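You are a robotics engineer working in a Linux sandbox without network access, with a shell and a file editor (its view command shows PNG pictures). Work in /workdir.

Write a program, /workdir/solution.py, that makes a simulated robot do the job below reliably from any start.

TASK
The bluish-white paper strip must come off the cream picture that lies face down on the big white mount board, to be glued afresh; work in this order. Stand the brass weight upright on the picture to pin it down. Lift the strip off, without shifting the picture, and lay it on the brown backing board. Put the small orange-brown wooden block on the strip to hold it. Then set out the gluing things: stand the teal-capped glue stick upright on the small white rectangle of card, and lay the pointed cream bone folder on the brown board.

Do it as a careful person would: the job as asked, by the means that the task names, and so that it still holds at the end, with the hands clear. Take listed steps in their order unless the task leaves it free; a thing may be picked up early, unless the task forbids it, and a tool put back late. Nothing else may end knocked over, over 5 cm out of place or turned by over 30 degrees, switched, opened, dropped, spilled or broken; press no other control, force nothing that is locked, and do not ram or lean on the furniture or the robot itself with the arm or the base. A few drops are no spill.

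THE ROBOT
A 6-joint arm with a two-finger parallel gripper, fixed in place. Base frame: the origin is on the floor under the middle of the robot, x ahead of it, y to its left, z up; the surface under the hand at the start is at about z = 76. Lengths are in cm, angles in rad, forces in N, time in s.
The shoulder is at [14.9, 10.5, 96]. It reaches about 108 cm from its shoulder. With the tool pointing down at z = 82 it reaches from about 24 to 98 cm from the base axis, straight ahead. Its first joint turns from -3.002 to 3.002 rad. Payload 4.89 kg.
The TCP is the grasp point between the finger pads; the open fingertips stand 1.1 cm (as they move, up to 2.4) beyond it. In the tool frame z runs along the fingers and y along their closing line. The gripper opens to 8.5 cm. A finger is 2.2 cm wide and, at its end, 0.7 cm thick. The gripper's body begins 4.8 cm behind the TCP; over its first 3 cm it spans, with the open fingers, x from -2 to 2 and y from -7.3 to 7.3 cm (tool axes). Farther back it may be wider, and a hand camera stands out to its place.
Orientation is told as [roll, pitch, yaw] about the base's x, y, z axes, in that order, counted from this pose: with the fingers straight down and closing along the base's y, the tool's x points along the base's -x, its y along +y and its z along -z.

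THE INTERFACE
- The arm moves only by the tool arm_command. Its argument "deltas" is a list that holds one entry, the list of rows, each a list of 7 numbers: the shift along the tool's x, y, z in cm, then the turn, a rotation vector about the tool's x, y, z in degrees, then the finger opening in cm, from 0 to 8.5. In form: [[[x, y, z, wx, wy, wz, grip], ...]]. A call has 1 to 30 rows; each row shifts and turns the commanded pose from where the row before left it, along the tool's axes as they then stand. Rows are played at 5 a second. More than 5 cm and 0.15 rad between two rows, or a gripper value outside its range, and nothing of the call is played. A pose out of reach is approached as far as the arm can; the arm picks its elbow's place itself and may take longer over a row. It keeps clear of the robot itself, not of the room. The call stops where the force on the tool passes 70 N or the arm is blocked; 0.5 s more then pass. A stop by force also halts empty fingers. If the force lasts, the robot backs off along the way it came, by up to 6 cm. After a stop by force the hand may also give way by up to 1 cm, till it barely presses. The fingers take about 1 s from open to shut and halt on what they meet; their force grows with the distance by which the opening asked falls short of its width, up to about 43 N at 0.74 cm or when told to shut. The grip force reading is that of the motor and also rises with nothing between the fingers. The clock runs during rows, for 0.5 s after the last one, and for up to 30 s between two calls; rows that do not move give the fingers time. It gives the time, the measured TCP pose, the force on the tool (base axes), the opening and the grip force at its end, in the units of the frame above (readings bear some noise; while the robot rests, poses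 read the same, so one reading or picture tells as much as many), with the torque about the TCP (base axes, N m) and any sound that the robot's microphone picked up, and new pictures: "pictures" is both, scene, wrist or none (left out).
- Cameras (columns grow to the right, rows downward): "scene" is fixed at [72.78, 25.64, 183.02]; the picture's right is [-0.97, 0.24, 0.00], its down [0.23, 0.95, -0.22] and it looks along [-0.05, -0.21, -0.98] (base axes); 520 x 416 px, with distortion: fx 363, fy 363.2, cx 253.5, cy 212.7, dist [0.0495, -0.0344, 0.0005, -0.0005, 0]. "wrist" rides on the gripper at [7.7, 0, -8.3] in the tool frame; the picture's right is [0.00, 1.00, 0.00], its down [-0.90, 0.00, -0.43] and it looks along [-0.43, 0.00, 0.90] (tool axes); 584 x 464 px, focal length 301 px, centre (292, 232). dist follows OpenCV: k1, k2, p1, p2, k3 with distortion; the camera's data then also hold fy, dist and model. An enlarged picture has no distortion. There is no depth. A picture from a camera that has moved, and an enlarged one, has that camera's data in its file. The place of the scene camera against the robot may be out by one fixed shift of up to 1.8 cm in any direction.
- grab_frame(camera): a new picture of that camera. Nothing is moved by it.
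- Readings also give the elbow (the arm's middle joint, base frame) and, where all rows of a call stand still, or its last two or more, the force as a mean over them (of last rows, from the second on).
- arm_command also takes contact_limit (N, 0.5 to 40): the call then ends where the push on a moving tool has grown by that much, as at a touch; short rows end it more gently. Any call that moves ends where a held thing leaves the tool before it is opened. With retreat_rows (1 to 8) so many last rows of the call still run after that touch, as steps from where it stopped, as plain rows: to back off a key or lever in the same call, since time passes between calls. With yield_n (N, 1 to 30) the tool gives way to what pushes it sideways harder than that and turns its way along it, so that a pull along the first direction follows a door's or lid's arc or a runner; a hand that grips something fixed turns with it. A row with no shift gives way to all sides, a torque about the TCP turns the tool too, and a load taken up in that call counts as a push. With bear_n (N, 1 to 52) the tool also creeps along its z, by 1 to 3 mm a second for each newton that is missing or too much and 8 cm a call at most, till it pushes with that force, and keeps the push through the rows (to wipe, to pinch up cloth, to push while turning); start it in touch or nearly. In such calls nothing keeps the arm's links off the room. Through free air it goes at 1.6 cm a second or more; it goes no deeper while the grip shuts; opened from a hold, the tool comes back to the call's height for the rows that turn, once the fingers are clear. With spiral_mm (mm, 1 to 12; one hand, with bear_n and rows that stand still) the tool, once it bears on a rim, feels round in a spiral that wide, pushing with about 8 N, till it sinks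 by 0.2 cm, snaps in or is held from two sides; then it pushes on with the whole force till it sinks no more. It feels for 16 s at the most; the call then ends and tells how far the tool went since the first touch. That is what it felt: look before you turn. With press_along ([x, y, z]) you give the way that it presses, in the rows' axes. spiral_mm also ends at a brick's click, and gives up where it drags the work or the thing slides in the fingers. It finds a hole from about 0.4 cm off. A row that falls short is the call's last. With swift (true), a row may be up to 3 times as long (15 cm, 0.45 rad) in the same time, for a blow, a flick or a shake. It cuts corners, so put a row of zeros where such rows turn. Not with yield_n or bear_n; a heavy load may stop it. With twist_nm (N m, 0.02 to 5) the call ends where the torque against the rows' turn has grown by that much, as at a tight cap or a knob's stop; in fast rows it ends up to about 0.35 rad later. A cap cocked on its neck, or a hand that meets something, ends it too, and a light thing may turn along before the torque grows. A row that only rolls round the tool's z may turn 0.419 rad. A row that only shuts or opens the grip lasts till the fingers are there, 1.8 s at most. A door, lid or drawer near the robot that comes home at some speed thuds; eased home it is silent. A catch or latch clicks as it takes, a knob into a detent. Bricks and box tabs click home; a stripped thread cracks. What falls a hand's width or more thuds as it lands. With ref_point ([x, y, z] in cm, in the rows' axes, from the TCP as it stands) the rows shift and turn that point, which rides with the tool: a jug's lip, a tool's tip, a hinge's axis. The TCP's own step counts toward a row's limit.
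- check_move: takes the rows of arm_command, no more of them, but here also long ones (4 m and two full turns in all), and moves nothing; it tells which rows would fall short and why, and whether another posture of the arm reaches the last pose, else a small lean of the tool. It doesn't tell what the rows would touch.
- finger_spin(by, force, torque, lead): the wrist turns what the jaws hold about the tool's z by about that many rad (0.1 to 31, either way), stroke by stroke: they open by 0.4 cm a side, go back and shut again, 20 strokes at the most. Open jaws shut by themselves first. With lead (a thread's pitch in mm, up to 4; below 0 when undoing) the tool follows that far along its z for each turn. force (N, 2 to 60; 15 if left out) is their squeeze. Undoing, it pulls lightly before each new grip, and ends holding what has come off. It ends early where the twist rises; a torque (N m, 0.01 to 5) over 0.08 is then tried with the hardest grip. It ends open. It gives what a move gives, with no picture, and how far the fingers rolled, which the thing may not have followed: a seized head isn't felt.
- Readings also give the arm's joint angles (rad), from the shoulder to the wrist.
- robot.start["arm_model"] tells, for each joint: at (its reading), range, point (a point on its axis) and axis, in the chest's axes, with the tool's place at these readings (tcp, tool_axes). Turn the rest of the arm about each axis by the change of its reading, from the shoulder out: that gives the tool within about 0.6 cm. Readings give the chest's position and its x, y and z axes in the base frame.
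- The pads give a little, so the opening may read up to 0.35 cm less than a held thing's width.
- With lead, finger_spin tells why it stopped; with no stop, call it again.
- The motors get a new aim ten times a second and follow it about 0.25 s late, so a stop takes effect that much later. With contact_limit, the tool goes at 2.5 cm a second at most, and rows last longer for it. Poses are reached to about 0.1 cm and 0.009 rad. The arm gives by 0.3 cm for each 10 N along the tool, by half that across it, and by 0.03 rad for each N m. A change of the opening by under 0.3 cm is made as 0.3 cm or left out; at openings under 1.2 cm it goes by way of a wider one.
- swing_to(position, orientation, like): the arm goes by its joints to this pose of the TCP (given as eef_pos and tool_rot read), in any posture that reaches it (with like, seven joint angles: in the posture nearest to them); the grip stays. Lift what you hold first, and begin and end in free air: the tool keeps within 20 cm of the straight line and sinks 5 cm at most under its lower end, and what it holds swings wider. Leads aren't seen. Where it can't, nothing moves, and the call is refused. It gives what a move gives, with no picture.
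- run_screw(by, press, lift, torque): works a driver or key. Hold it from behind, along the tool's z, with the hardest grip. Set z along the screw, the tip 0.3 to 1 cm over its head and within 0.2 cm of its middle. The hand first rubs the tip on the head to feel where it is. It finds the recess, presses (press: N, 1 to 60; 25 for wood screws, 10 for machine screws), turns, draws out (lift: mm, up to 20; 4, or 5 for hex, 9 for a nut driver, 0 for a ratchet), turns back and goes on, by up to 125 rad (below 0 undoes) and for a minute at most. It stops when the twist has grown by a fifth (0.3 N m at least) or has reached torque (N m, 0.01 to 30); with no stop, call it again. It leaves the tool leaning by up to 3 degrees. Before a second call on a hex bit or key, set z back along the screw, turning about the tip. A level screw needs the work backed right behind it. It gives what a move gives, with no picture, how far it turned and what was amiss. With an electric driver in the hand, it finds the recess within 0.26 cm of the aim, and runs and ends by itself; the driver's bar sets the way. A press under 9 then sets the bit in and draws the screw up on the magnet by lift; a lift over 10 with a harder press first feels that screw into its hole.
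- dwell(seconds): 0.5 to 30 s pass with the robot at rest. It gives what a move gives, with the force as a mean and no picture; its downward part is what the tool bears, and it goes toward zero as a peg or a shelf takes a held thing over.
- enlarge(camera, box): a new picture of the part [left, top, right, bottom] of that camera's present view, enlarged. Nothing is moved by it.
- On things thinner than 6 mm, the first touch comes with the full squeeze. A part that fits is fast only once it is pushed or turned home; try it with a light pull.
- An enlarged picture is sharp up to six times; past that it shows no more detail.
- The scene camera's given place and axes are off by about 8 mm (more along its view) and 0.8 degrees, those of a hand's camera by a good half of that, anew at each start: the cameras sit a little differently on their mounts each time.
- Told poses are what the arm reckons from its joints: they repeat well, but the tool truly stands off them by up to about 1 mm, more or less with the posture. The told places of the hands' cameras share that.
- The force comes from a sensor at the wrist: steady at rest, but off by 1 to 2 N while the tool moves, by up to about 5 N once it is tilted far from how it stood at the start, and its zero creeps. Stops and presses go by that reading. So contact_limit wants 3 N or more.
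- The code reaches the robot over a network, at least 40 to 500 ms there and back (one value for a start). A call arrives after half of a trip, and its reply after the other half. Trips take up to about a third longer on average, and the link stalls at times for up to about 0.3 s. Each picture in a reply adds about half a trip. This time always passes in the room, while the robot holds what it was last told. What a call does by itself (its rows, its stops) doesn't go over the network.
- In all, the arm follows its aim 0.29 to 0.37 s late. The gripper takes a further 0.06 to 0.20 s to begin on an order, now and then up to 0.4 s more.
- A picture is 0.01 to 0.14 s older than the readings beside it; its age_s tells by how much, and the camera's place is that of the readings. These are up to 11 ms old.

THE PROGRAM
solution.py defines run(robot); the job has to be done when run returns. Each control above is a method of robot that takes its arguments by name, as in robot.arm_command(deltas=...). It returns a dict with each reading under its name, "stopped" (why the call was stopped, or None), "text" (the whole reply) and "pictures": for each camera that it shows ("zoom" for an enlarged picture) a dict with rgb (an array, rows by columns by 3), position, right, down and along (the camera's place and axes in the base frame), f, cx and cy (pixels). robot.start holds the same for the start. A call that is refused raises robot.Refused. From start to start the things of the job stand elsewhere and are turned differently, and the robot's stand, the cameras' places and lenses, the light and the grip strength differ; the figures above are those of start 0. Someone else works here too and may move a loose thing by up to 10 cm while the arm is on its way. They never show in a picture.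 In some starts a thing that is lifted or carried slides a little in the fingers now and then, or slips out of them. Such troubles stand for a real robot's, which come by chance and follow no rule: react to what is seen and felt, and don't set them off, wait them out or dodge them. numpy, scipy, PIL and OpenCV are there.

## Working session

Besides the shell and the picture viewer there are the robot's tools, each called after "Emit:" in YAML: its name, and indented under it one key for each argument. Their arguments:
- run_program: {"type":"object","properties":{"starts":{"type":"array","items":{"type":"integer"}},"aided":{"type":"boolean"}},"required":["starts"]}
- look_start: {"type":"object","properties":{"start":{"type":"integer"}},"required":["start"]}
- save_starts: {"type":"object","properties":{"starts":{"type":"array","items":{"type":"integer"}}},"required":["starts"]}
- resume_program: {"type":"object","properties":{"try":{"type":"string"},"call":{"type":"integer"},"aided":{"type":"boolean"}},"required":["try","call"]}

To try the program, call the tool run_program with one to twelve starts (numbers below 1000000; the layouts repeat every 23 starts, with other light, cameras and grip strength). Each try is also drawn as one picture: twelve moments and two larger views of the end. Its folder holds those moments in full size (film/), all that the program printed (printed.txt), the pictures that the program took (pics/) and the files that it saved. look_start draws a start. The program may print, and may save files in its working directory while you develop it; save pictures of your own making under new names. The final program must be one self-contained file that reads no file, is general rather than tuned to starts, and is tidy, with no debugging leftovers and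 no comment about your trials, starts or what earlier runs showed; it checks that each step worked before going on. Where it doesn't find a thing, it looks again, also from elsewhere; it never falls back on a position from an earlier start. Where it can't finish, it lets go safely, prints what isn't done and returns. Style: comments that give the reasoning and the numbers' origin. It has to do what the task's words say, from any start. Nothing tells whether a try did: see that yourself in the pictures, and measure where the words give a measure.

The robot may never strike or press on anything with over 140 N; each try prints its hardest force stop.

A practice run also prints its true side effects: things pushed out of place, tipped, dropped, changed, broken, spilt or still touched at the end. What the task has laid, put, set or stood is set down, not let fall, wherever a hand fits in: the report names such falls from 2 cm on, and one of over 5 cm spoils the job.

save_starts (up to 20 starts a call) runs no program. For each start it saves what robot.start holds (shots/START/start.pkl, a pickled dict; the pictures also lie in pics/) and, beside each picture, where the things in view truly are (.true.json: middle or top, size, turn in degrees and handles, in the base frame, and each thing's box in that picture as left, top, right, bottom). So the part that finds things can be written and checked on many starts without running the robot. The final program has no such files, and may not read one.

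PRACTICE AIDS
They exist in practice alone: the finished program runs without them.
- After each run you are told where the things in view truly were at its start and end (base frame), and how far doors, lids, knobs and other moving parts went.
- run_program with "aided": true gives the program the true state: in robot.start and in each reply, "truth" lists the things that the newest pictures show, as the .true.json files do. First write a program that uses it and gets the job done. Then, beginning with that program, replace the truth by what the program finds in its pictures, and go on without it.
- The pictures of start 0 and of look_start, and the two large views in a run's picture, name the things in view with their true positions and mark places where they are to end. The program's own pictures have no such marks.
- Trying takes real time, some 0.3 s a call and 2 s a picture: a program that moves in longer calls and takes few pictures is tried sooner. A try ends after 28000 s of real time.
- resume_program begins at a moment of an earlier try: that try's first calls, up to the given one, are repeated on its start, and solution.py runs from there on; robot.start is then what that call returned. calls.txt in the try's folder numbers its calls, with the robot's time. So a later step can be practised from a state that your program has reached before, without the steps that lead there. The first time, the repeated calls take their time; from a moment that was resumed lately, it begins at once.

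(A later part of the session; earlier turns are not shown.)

View /workdir/runs/012_start0/film.png

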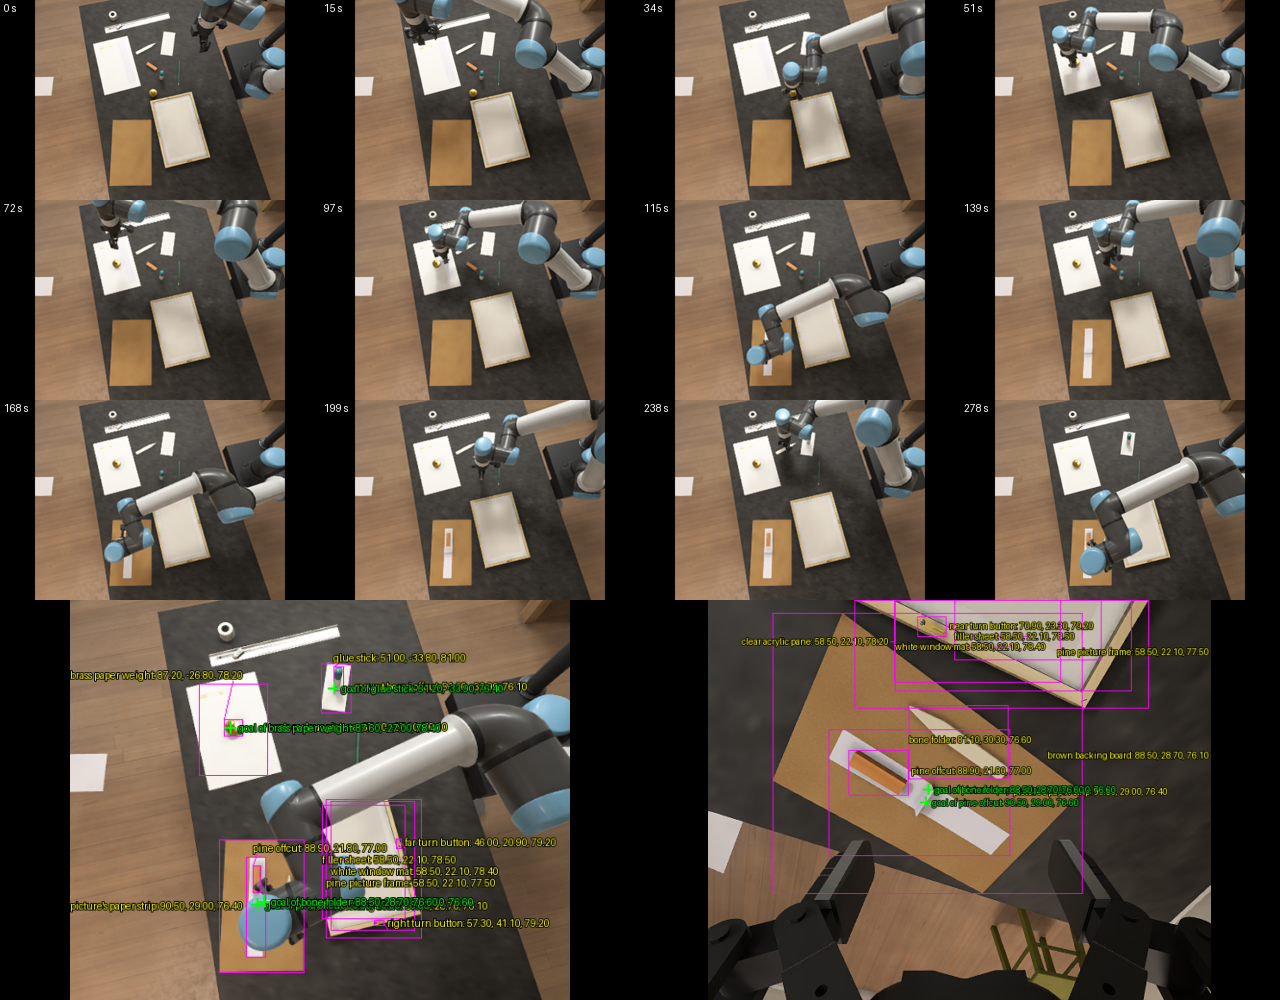

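```bash
cd /workdir && cat build.sh && wc -l dev/*.py && cat dev/p1_vision.py
```

```text
#!/bin/sh
cd /workdir; cat dev/p1_vision.py dev/p2_arm.py dev/p3_job.py > dev/sol.py
if [ "$1" = final ]; then cp dev/sol.py solution.py; else cat dev/sol.py dev/hook.py > solution.py; fi
python3 -c "import ast;ast.parse(open('solution.py').read())"
    39 dev/base.py
    12 dev/e1.py
    22 dev/e2.py
    11 dev/e3.py
    15 dev/e4.py
    25 dev/e5.py
    16 dev/e6.py
    55 dev/hook.py
   388 dev/p1_vision.py
   172 dev/p2_arm.py
   472 dev/p3_job.py
  1032 dev/sol.py
  2259 total
"""Take the paper strip off the picture and set out the gluing things.

The fixed camera tells roughly where things are; the hand camera, calibrated on the
mount board, measures each thing just before it is gripped and checks it once it is
set down. Heights are found by touch. Lengths are in cm, angles in rad, forces in N.
"""
from dataclasses import dataclass, replace
from functools import cached_property
from itertools import product

import cv2
import numpy as np
from scipy.optimize import least_squares
from scipy.spatial.transform import Rotation

TABLE = 76.0  # height of the table top, from the task's description

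# Length, width and height of the things, as measured. "mount" is the white mount
# board, "board" the brown backing board, "card" the small white rectangle.
SIZE = {
    "mount": (36.5, 23.4, 0.1),
    "board": (36.5, 23.4, 0.3),
    "card": (17.0, 8.0, 0.1),
    "strip": (29.7, 4.7, 0.2),
    "weight": (5.0, 5.0, 4.4),
    "block": (7.5, 2.0, 1.4),
    "glue": (2.5, 2.5, 9.7),
    "folder": (15.1, 2.2, 0.6),
}
FLAT = ("mount", "board", "card", "strip")
DISC_HEIGHT = 2.0  # the weight is a disc this high with a knob on it
CAP_LENGTH = 4.6  # the teal part of the glue stick
# A thing in plain view scores 0.7 to 0.95 in match(); look-alikes stay under these.
LEAST_SCORE = {"mount": 0.55, "board": 0.55, "card": 0.62, "strip": 0.5,
               "weight": 0.5, "block": 0.55, "folder": 0.65}


# ---------------------------------------------------------------- geometry

def unit(angle):
    return np.array([np.cos(angle), np.sin(angle)])


def wrap(angle, period=2 * np.pi):
    return (angle + period / 2) % period - period / 2


def ramp(value, zero_at, one_at):
    """A soft threshold, rising or falling from 0 to 1 between the two values."""
    return np.clip((value - zero_at) / (one_at - zero_at), 0.0, 1.0)


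@dataclass
class Thing:
    """A thing on the table: a box with its length along `angle`."""
    name: str
    xy: np.ndarray
    angle: float
    length: float
    width: float
    height: float

    @classmethod
    def at(cls, name, xy, angle=0.0):
        return cls(name, np.array(xy, float), angle, *SIZE[name])

    @property
    def axes(self):
        return np.array([unit(self.angle), unit(self.angle + np.pi / 2)])

    @property
    def half(self):
        return np.array([self.length, self.width]) / 2

    @property
    def is_round(self):
        return self.length == self.width

    def world(self, local):
        return self.xy + np.asarray(local) @ self.axes

    def local(self, xy):
        return (np.asarray(xy) - self.xy) @ self.axes.T

    def depth(self, xy):
        """How far points lie inside the footprint; below 0 they are outside."""
        local = np.abs(self.local(xy))
        if self.is_round:
            return self.width / 2 - np.linalg.norm(local, axis=-1)
        return (self.half - local).min(axis=-1)

    def outline(self, grow=0.0):
        """Points round the footprint, at most about 1 cm apart."""
        a, b = self.half + grow
        if self.is_round:
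            return self.xy + a * unit(np.linspace(0, 2 * np.pi, 16, endpoint=False)).T
        ends = np.array([(a, b), (-a, b), (-a, -b), (a, -b), (a, b)])
        return self.world(np.vstack([np.linspace(p, q, int(np.abs(q - p).max()) + 2)
                                     for p, q in zip(ends, ends[1:])]))


def at_height(xy, z):
    return np.concatenate([xy, np.full(xy.shape[:-1] + (1,), z)], axis=-1)


# ---------------------------------------------------------------- pictures

class View:
    """A picture, its camera, and how much each pixel looks like each material."""

    def __init__(self, picture, fix, blockers=()):
        """`fix` corrects the camera's told pose. `blockers` are sets of points whose
        hulls (the hand, a held thing) hide the table."""
        self.picture = picture
        self.matrix = np.array([[picture["f"], 0, picture["cx"]],
                                [0, picture.get("fy", picture["f"]), picture["cy"]], [0, 0, 1.0]])
        self.dist = np.array(picture.get("dist", np.zeros(5)), float)
        self.correct(fix)
        self.hidden = self.covered(blockers, margin=14)  # px; about the camera's mounting error
        self._classify()

    def correct(self, fix):
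        """Shift (first three numbers) and turn the told camera along its own axes."""
        told = np.column_stack([self.picture[k] for k in ("right", "down", "along")])
        self.position = np.array(self.picture["position"]) + told @ fix[:3]
        self.axes = told @ Rotation.from_rotvec(fix[3:]).as_matrix()

    def pixels(self, points):
        """Where points appear; those beside or behind the camera land far outside."""
        seen = (points - self.position) @ self.axes
        x, y = (np.clip(seen[..., i] / np.maximum(seen[..., 2], 0.5), -8, 8) for i in (0, 1))
        k1, k2, p1, p2, k3 = self.dist
        r = np.minimum(x * x + y * y, 1.2)  # the lens model only holds within the picture
        gain = 1 + r * (k1 + r * (k2 + r * k3))
        x, y = (x * gain + 2 * p1 * x * y + p2 * (r + 2 * x * x),
                y * gain + 2 * p2 * x * y + p1 * (r + 2 * y * y))
        return np.stack([x, y], axis=-1) * np.diag(self.matrix)[:2] + self.matrix[:2, 2]

    def ground(self, pixels, z):
        """Where the rays through these pixels meet the level plane at height z."""
        flat = cv2.undistortPoints(np.reshape(pixels, (-1, 1, 2)).astype(float), self.matrix, self.dist)
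        rays = at_height(flat[:, 0], 1.0) @ self.axes.T
        return self.position[:2] + rays[:, :2] * (z - self.position[2]) / rays[:, 2:]

    def covered(self, hulls, margin):
        """Mask of the pixels covered by the hulls of these sets of points."""
        mask = np.zeros(self.picture["rgb"].shape[:2], np.uint8)
        for points in hulls:
            hull = cv2.convexHull(np.round(self.pixels(points)).astype(np.int32))
            cv2.fillConvexPoly(mask, hull, 1)
        return cv2.dilate(mask, np.ones((2 * margin + 1,) * 2, np.uint8)) > 0

    def sample(self, field, xy, z):
        """A field's values over a 2-D array of table points; NaN where they aren't seen."""
        uv = self.pixels(at_height(xy, z)).astype(np.float32)
        field = np.where(self.hidden, np.nan, field).astype(np.float32)
        return cv2.remap(field, uv, None, cv2.INTER_LINEAR, borderValue=float("nan"))

    def _classify(self):
        """Exposure and colour cast vary, so the dark grey table is the reference for both.
        Against it paper is 3 to 4 times as bright, and the hues (degrees) are: wooden
        floor 25, block 30, brown board 35, brass 40 to 55, pencil 150, teal cap 185."""
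        raw = cv2.GaussianBlur(self.picture["rgb"].astype(np.float32), (0, 0), 0.8) + 1
        bright = raw.mean(axis=2)
        raw_sat = np.ptp(raw, axis=2) / raw.max(axis=2)
        grey = ~self.hidden & (raw_sat < 0.35)
        usual = np.percentile(bright[grey], 8)
        for _ in range(3):  # climb from the table's darkest parts to its median
            table = grey & (bright < 1.7 * usual)
            usual = np.median(bright[table])
        self.rgb = raw / np.median(raw[table] / bright[table][:, None], axis=0)
        hue, sat, value = cv2.split(cv2.cvtColor(self.rgb, cv2.COLOR_RGB2HSV))
        level = np.full_like(bright, usual)
        for _ in range(4):  # follow the table into pools of light, but not over an edge
            table = (grey & (sat < 0.2) & (bright < np.minimum(1.45 * level, 190))).astype(np.float32)
            total, weight = (cv2.blur(cv2.blur(m, (41, 41)), (41, 41)) for m in (table * bright, table))
            level = (total + 0.02 * usual) / (weight + 0.02)

        paper = np.minimum(3.4 * level, 255.0)  # in a bright picture paper is clipped at 255
        light = ramp(bright, level + 0.25 * (paper - level), level + 0.65 * (paper - level))
        vivid = ramp(sat, 0.24, 0.36) * ramp(value, 0.7 * level, 1.1 * level)
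        self.hue = hue
        self.white = light * ramp(np.minimum(sat, raw_sat), 0.32, 0.22)  # clipped paper has no cast
        self.table = (1 - light) * (1 - vivid)
        self.warm = vivid * ramp(hue, 12, 18) * ramp(hue, 75, 65)
        self.brown = self.warm * ramp(hue, 29, 32) * ramp(hue, 43, 39) * ramp(sat, 0.33, 0.41)
        self.orange = self.warm * ramp(hue, 42, 37) * ramp(sat, 0.36, 0.44)
        self.brass = self.warm * ramp(hue, 33, 37)
        self.teal = vivid * ramp(hue, 165, 172) * ramp(hue, 198, 193)


def grid(centre, radius, step):
    """A square of table points; x runs along the rows' index, y along the columns'."""
    ticks = np.arange(-round(radius / step), round(radius / step) + 1) * step
    return centre + np.stack(np.meshgrid(ticks, ticks, indexing="ij"), axis=-1)


def match(view, name, inside, outside, z, centre, radius):
    """The pose within `radius` of `centre` at which the thing's footprint is filled by
    the `inside` field and ringed by the `outside` field. Unseen parts count as neutral.
    Returns the thing and its score over the seen parts (1 at best)."""
    length, width, _ = SIZE[name]
    step = float(np.clip(width / 12, 0.3, 0.8))
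    band = float(np.clip(width / 4, 0.9, 1.6))
    extent = np.hypot(length, width) / 2 + band
    points = grid(centre, radius + extent, step)
    maps = [2 * view.sample(field, points, z) - 1 for field in (inside, outside)]
    votes = [np.nan_to_num(m) for m in maps]
    distance = np.linalg.norm(points - centre, axis=-1)
    bias = np.where(distance <= radius, -0.03 * distance / radius, -9.0)  # breaks ties
    stencil = grid(np.zeros(2), extent, step)

    def parts(thing, xy):
        depth = thing.depth(xy)
        return depth > 0, (depth < -0.15) & (depth > -band - 0.15)

    best, best_total = None, -np.inf
    # Between two angles tried, the thing's ends move by about two cells.
    turns = 1 if length == width else int(np.pi * length / (4 * step))
    for angle in np.arange(turns) * np.pi / turns:
        kernels = parts(Thing.at(name, (0, 0), angle), stencil)
        total = bias + sum(cv2.filter2D(v, -1, (k / k.sum()).astype(np.float32))
                           for v, k in zip(votes, kernels))
        cell = np.unravel_index(np.argmax(total), total.shape)
        if total[cell] > best_total:
            best, best_total = Thing.at(name, points[cell], angle), total[cell]
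    values = [m[part] for m, part in zip(maps, parts(best, points))]
    if min(np.isfinite(v).mean() for v in values) < 0.45:  # too little of it is in view
        return best, -1.0
    return best, float(np.mean([np.nanmean(v) for v in values]))


def edge_points(view, thing, field, z, reach):
    """Where `field` falls off within `reach` of the thing's outline.
    Returns the points and, for each, the outward normal in the thing's own axes."""
    if thing.is_round:
        normals = unit(np.linspace(0, 2 * np.pi, 48, endpoint=False)).T
        feet = normals * thing.width / 2
    else:
        feet, normals = [], []
        for normal in np.array([(1.0, 0), (-1, 0), (0, 1), (0, -1)]):
            side = np.abs(normal[::-1]) * thing.half
            for share in np.linspace(-0.85, 0.85, int(np.clip(3 * side.max(), 5, 30))):
                feet.append(normal * thing.half + share * side)
                normals.append(normal)
        feet, normals = np.array(feet), np.array(normals)
    offsets = np.linspace(-reach, reach, 41)
    profiles = view.sample(field, thing.world(feet[:, None] + offsets[:, None] * normals[:, None]), z)
    # Across a clean step from 1 to 0, the profile's mean tells where the step is.
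    clean = (np.isfinite(profiles).all(axis=1) & (profiles[:, :4].mean(axis=1) > 0.7)
             & (profiles[:, -4:].mean(axis=1) < 0.3))
    shifts = (2 * profiles[clean].mean(axis=1) - 1) * reach
    return thing.world(feet[clean] + shifts[:, None] * normals[clean]), normals[clean]


def edge_errors(thing, points, normals, grow):
    """How far edge points lie outside the outline, grown by `grow` along each own axis."""
    half = thing.half + grow
    expected = half.mean() if thing.is_round else np.abs(normals) @ half
    return (thing.local(points) * normals).sum(axis=1) - expected


def refine(view, thing, field, z):
    """Fit a matched thing to its edges. Its size may give a little, since side faces
    and blur widen its image."""
    for reach in (min(1.5, 0.4 * thing.width), min(0.8, 0.3 * thing.width)):
        points, normals = edge_points(view, thing, field, z, reach)
        if len(points) < 8:
            break

        def moved(q, start=thing):
            return replace(start, xy=start.xy + q[:2], angle=start.angle + q[2] * (not start.is_round))

        def errors(q):
            return np.r_[edge_errors(moved(q), points, normals, q[3:]), 0.03 * q[:3], 0.3 * q[3:]]

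        thing = moved(least_squares(errors, np.zeros(5), loss="soft_l1", f_scale=0.05).x)
    return thing


def calibrate(views, mounts, shift_error, turn_error, known=None):
    """The correction to a camera's told pose under which its views of the mount board
    agree with each other and with the board's size (and its `known` pose, if given).
    `mounts` is the board as found in each view. Returns the correction and the board."""
    z = TABLE + SIZE["mount"][2]
    first = known or mounts[0]
    edges = []
    for view, mount in zip(views, mounts):
        mount = replace(mount, angle=first.angle + wrap(mount.angle - first.angle, np.pi))
        points, normals = edge_points(view, mount, view.white, z, 0.8)
        edges.append((view.pixels(at_height(points, z)), normals))
    spread = np.r_[[shift_error] * 3, [turn_error] * 3, [1e-3 if known else 10.0] * 3, 0.05, 0.05]

    def board(q):
        return replace(first, xy=first.xy + q[6:8], angle=first.angle + q[8])

    def errors(q):
        parts = [q / spread]
        for view, (pixels, normals) in zip(views, edges):
            view.correct(q[:6])
            parts.append(edge_errors(board(q), view.ground(pixels, z), normals, q[9:]) / 0.1)
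        return np.concatenate(parts)

    q = least_squares(errors, np.zeros(11), x_scale=np.minimum(spread, 1), loss="soft_l1").x
    errors(q)  # leaves the views corrected
    return q[:6], board(q)


def solid(thing, grow=0.0):
    """Points whose hull is the space that the thing takes up."""
    outline = thing.outline(grow)
    return np.vstack([at_height(outline, TABLE), at_height(outline, TABLE + thing.height + grow)])


def strip_field(view, mount):
    """The strip is bluer than the mount board and the picture: blue over green is 4 to
    8 % higher. Off the mount board it is simply white."""
    on_mount = view.covered([solid(mount, 0.5)], 0)
    paper = on_mount & ~view.hidden & (view.white > 0.9)
    if paper.sum() < 500:
        return view.white * ~on_mount
    blue = cv2.GaussianBlur(np.log(view.rgb[..., 2] / view.rgb[..., 1]), (0, 0), 1.2)
    # The strip covers a sixth of the mount board, so the top tenth of the values is strip.
    usual, bluest = np.percentile(blue[paper], [50, 95])
    contrast = max(bluest - usual, 0.02)
    return view.white * np.where(on_mount, ramp(blue, usual + 0.4 * contrast, usual + 0.8 * contrast), 1)


def warm_field(view, name, board):
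    """The block or the weight. The brown board lies between them in colour, so on it
    they are told by their difference from it: the block's red over green is about 10 %
    higher, and brass is at least 5 degrees yellower."""
    field = view.orange if name == "block" else view.brass
    if board is None:
        return field
    on_board = view.covered([solid(board, 0.4)], 1)
    sample = on_board & ~view.hidden & (view.warm > 0.9)
    if sample.sum() < 200:
        return field
    if name == "block":
        red = cv2.GaussianBlur(np.log(view.rgb[..., 0] / view.rgb[..., 1]), (0, 0), 1.0)
        stands_out = ramp(red - np.median(red[sample]), 0.035, 0.075)
    else:
        stands_out = ramp(view.hue - np.median(view.hue[sample]), 2.5, 5.5)
    return field * np.where(on_board, stands_out, 1)


def find_glue(view, centre, radius):
    """The glue stick, by its teal cap. How wide the cap looks tells how far away it is,
    and so whether the stick stands or lies."""
    count, labels = cv2.connectedComponents(((view.teal > 0.5) & ~view.hidden).astype(np.uint8))
    best, best_area = None, 0.0
    for label in range(1, count):
        pixels = np.argwhere(labels == label)[:, ::-1]
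        if len(pixels) < 12:
            continue
        z = TABLE + SIZE["glue"][2] - CAP_LENGTH / 2
        middle, sides, _ = cv2.minAreaRect(view.ground(pixels, z).astype(np.float32))
        area = sides[0] * sides[1]
        if (np.linalg.norm(middle - centre) < radius and 1.3 < min(sides) < 3.6 and max(sides) < 9
                and area > best_area):
            best, best_area = Thing.at("glue", middle), area
            best.sides = sides
    return best


def find(view, name, known, centre, radius):
    """The named thing within `radius` of `centre`, or None. `known` holds the things
    found before, which tell look-alikes apart."""
    if name == "glue":
        return find_glue(view, centre, radius)
    z = TABLE + (SIZE[name][2] if name in FLAT else min(SIZE[name][2], 3.2) / 2)
    if name == "board":
        inside = view.brown
    elif name == "strip":
        inside = strip_field(view, known["mount"])
    elif name in ("block", "weight"):
        inside = warm_field(view, name, known.get("board"))
    else:
        inside = view.white
    # A ring of table rules out the mat in the picture frame and paper on the floor.
    outside = view.table if name in ("mount", "card") else 1 - inside
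    thing, score = match(view, name, inside, outside, z, centre, radius)
    if score < LEAST_SCORE[name]:
        return None
    thing = refine(view, thing, inside, z)
    thing.score = score
    return thing
```

```bash
cd /workdir && cat dev/p2_arm.py && cat dev/hook.py
```

```text
# ---------------------------------------------------------------- the hand and the arm

FULLY_OPEN = 8.5
PAD_HALF_WIDTH = 1.1


def tip_length(opening):
    """How far the fingertips stand beyond the TCP, measured by touching the table."""
    return float(np.interp(opening, [0, 2, 3, 4, 5, 6.5, 8.5], [2.4, 2.4, 2.35, 2.23, 2.09, 1.74, 1.06]))


def hand_boxes(opening):
    """The half of the hand at y > 0, as (low, high) corners in tool axes; measured in
    side views of the hand."""
    y, tip = opening / 2, tip_length(opening)
    return np.array([
        [(-1.1, y, tip - 3.8), (1.1, y + 0.7, tip)],  # pad
        [(-1.1, y + 0.7, tip - 4.3), (1.1, y + 1.4, tip - 0.6)],  # its backing
        [(-1.9, y - 0.2, tip - 6.0), (1.9, y + 3.2, tip - 3.9)],  # knuckle
        [(-2.0, 0.0, -9.6), (2.0, 6.3 + 0.12 * opening, tip - 6.0)],  # links and palm
        [(-3.8, 0.0, -20.0), (3.8, 3.8, -10.3)],  # body
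        [(-5.8, 0.0, -12.4), (-2.9, 1.9, -8.5)],  # box on its side
        [(2.9, 0.0, -12.0), (10.0, 1.6, -8.2)],  # camera
    ])


@dataclass
class Pose:
    """A pose of the TCP. The fingers close across `yaw`, the camera trails behind, and
    `lean` tips the fingers forward about their closing line."""
    p: np.ndarray
    yaw: float
    lean: float = 0.0
    roll: float = 0.0

    @cached_property
    def axes(self):
        turn = Rotation.from_euler("xyz", [self.roll, -self.lean, self.yaw])
        return turn.as_matrix() @ np.diag([-1.0, 1.0, -1.0])

    def shifted(self, x=0.0, y=0.0, z=0.0):
        return replace(self, p=self.p + (x, y, z))

    def at_z(self, z):
        return self.shifted(z=z - self.p[2])

    def carried(self, start, end):
        """This pose after the thing in its fingers has gone from `start` to `end`."""
        return replace(self, p=np.r_[end.world(start.local(self.p[:2])), self.p[2]],
                       yaw=self.yaw + end.angle - start.angle)

    def clearance(self, opening, points):
        """The least distance from the hand to these points."""
        local = (points - self.p) @ self.axes
        local[:, 1] = np.abs(local[:, 1])
        low, high = hand_boxes(opening).transpose(1, 0, 2)[:, :, None]
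        gaps = np.maximum(np.maximum(low - local, local - high), 0)
        return float(np.sqrt((gaps ** 2).sum(axis=-1).min(initial=100.0)))


class Arm:
    """Moves by poses in the base frame, and knows what it can reach."""

    def __init__(self, robot):
        self.robot = robot
        self.reading = robot.start
        self.opening = FULLY_OPEN  # the opening last asked for
        model = robot.start["arm_model"]
        base, shoulder, _, elbow, wrist1, wrist2, flange = np.array(model["point"]) + robot.start["chest position"]
        side, link = np.array(model["axis"][1]), np.array(model["axis"][5])
        self.pivot, self.shoulder_z = base[:2], shoulder[2]
        self.side_offset = (flange - base) @ side
        self.span = sum(np.linalg.norm(np.cross(b - a, side)) for a, b in ((shoulder, elbow), (elbow, wrist1)))
        self.link_length = abs((flange - wrist2) @ link)
        self.hand_length = (model["tcp"] - np.array(model["point"][5])) @ model["axis"][6]

    @property
    def pose(self):
        roll, pitch, yaw = self.reading["tool_rot"]
        return Pose(np.array(self.reading["eef_pos"], float), yaw, -pitch, roll)

    @property
    def width(self):
        return self.reading["width"]

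    def bearing(self, xy):
        """The direction of a point from the first joint's axis."""
        x, y = xy[:2] - self.pivot
        return np.arctan2(y, x)

    def reaches(self, pose):
        """Whether the pose leaves the elbow 1 cm of stretch and the last joint, which
        ends at 3.05 rad, a quarter of a radian."""
        along = pose.axes[:, 2]
        wrist = pose.p - self.hand_length * along
        radius = np.linalg.norm(wrist[:2] - self.pivot)
        if radius < 28:
            return False
        heading = self.bearing(wrist) - np.arcsin(self.side_offset / radius)
        back = np.cross(np.r_[unit(heading + np.pi / 2), 0], along)
        wrist = wrist + self.link_length * back / np.linalg.norm(back)
        span = np.hypot((wrist[:2] - self.pivot) @ unit(heading), wrist[2] - self.shoulder_z)
        return span < self.span - 1.0 and abs(wrap(pose.yaw - heading)) < 2.8

    def drawn_in(self, pose):
        """The pose, drawn toward the robot as far as it takes to reach it."""
        step = -0.5 * unit(self.bearing(pose.p))
        for count in range(80):
            if self.reaches(pose.shifted(*count * step)):
                return pose.shifted(*count * step)
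        return pose

    def play(self, rows, **options):
        """Play rows, 30 to a call. Returns False if the robot stopped them."""
        for first in range(0, len(rows), 30):
            deltas = [[[float(value) for value in row] for row in rows[first:first + 30]]]
            self.reading = self.robot.arm_command(deltas=deltas, pictures="none", **options)
            if self.reading["stopped"]:
                return False
        return True

    def follow(self, poses, **options):
        rows, here = [], self.pose
        for there in poses:
            turn = Rotation.from_matrix(here.axes.T @ there.axes).as_rotvec(degrees=True)
            rows.append([*(there.p - here.p) @ here.axes, *turn, self.opening])
            here = there
        return self.play(rows, **options)

    def move(self, goal, step=3.5, **options):
        """Go to a pose in steps of at most `step` cm and 0.12 rad. Radius and bearing
        change evenly, which keeps a long way as well within reach as its ends are; the
        yaw counts from the bearing, so the last joint never runs into its stop."""
        def polar(pose):
            bearing = self.bearing(pose.p)
            return np.array([np.linalg.norm(pose.p[:2] - self.pivot), bearing, pose.p[2],
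                             wrap(pose.yaw - bearing + 0.2) - 0.2, pose.lean, pose.roll])

        start = polar(self.pose)
        change = polar(goal) - start
        change[1] = wrap(change[1])
        way = np.linalg.norm(change[:3] * (1, start[0] + max(change[0], 0), 1))
        turn = np.linalg.norm([change[1] + change[3], change[4], change[5]])
        count = int(max(way / step, turn / 0.12)) + 1
        poses = []
        for share in np.arange(1, count + 1) / count:
            radius, bearing, z, yaw, lean, roll = start + share * change
            poses.append(Pose(np.r_[self.pivot + radius * unit(bearing), z], bearing + yaw, lean, roll))
        return self.follow(poses, **options)

    def shift_z(self, dz, step=2.0, **options):
        """Go straight up or down."""
        count = int(np.ceil(abs(dz) / step))
        return self.follow([self.pose.shifted(z=dz * k / count) for k in range(1, count + 1)], **options)

    def touch(self, depth):
        """Sink by up to `depth` till something is felt; True if so. At 0.5 cm/s the
        arm's lag of 0.3 s adds only about 5 N to the 3 N asked for."""
        return not self.shift_z(-depth, step=0.1, contact_limit=3)

    def fingers(self, *openings, **options):
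        """Stand still and go through these openings, one to a row."""
        self.opening = openings[-1]
        return self.play([[0] * 6 + [opening] for opening in openings], **options)

    def hand_hulls(self):
        """The fingers and the palm as sets of corners in the base frame."""
        pose = self.pose
        return [pose.p + np.array(list(product(*box.T))) * (1, side, 1) @ pose.axes.T
                for box in hand_boxes(self.width)[:4] for side in (1, -1)]


# ---- development only
import pickle as _pk, time as _tm
_N={'board':'brown backing board','card':'mount board offcut','weight':'brass paper weight','block':'pine offcut','glue':'glue stick','folder':'bone folder','mount':'white mount board','strip':"picture's paper strip"}
_T={}; _LOG=open('log.txt','w'); _V=[]
def _p(*a): print(*a,file=_LOG,flush=True)
def _r(x): return np.round(np.array(x,float),2).tolist()
class _Spy:
    def __init__(s,r):
        s._r=r; s.start=r.start; s.Refused=r.Refused; s.n=0
        for t in r.start.get('truth') or []: _T[t['name']]=t
    def __getattr__(s,k):
        f=getattr(s._r,k)
        def g(**kw):
            rep=f(**kw); s.n+=1
            for t in rep.get('truth') or []:
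                o=_T.get(t['name']); _T[t['name']]=t
                if o and t['name']=='watercolour picture' and np.abs(np.array(o['own_corners'])-t['own_corners']).max()>0.11: _p('      picture moved',t['own_corners'][::2])
                if o and 'tilt' in t and (np.abs(np.array(o['centre'])-t['centre']).max()>0.15 or o.get('tilt')!=t['tilt']): _p('      T',t['name'],t['centre'],t.get('yaw'),'tilt',t['tilt'])
            if k=='arm_command':
                _p('   #%d t%.0f n%d'%(s.n,rep['t'],len(kw['deltas'][0])),rep['eef_pos'],_r(rep['tool_rot']),'F',rep['ft_force'],'w',rep['width'],'gf',rep['gripper_force'],{a:b for a,b in kw.items() if a not in('deltas','pictures')} or '',(rep['stopped'] or '')[:90],rep.get('sound',''))
            return rep
        return g
def _wrapm(name,after=None):
    f=getattr(Job,name)
    def g(self,*a,**k):
        _p(name,*[x if isinstance(x,str) else '' for x in a]); t0=_tm.process_time()
        r=f(self,*a,**k)
        if after: after(self,r,a)
        return r
    setattr(Job,name,g)
def _snap(self,seen,a):
    out=[]
    for n in sorted(seen):
        t=self.known[n]; e=''
        if _N[n] in _T: e='e%.2f'%np.linalg.norm(t.xy-_T[_N[n]]['centre'][:2])
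        out.append('%s(%.1f,%.1f) s%.2f %s'%(n,*t.xy,getattr(t,'score',0),e))
    _p('  view',len(_V),'|'.join(out))
    _V.append(dict(picture=self.view.picture,hidden=np.packbits(self.view.hidden),fix=self.fix['wrist'].copy(),truth=dict(_T),known={n:dict(t.__dict__) for n,t in self.known.items()},seen=seen,held=self.held))
_wrapm('snap',_snap)
_wrapm('survey',lambda s,r,a:_p('  fix',_r(s.fix['wrist'][:3]),_r(np.degrees(s.fix['wrist'][3:])),_r(s.fix['scene'][:3])))
_wrapm('best_grasp',lambda s,g,a:_p('  grasp',_r(g.pose.p),'yaw %.2f lean %.2f cost %.2f'%(g.pose.yaw,g.pose.lean,g.cost),'room %.1f'%g.pose.clearance(g.opening,s.obstacles(a[0].name))))
_C={}
def _cnt(n):
    def f(s,r,a):
        k=n+(':'+a[0].name if n=='pick' else ''); _C[k]=_C.get(k,'')+('+' if r else '-')
    return f
for _n in ('pick','pinch','lay'): _wrapm(_n,_cnt(_n))
for _n in ('locate','carry','let_go','stand_weight','move_strip','put_block','stand_glue','lay_folder'): _wrapm(_n)
_run=run
def run(robot):
    try: _run(_Spy(robot))
    finally:
        _pk.dump(_V,open('views.pkl','wb')); print(_C)
```

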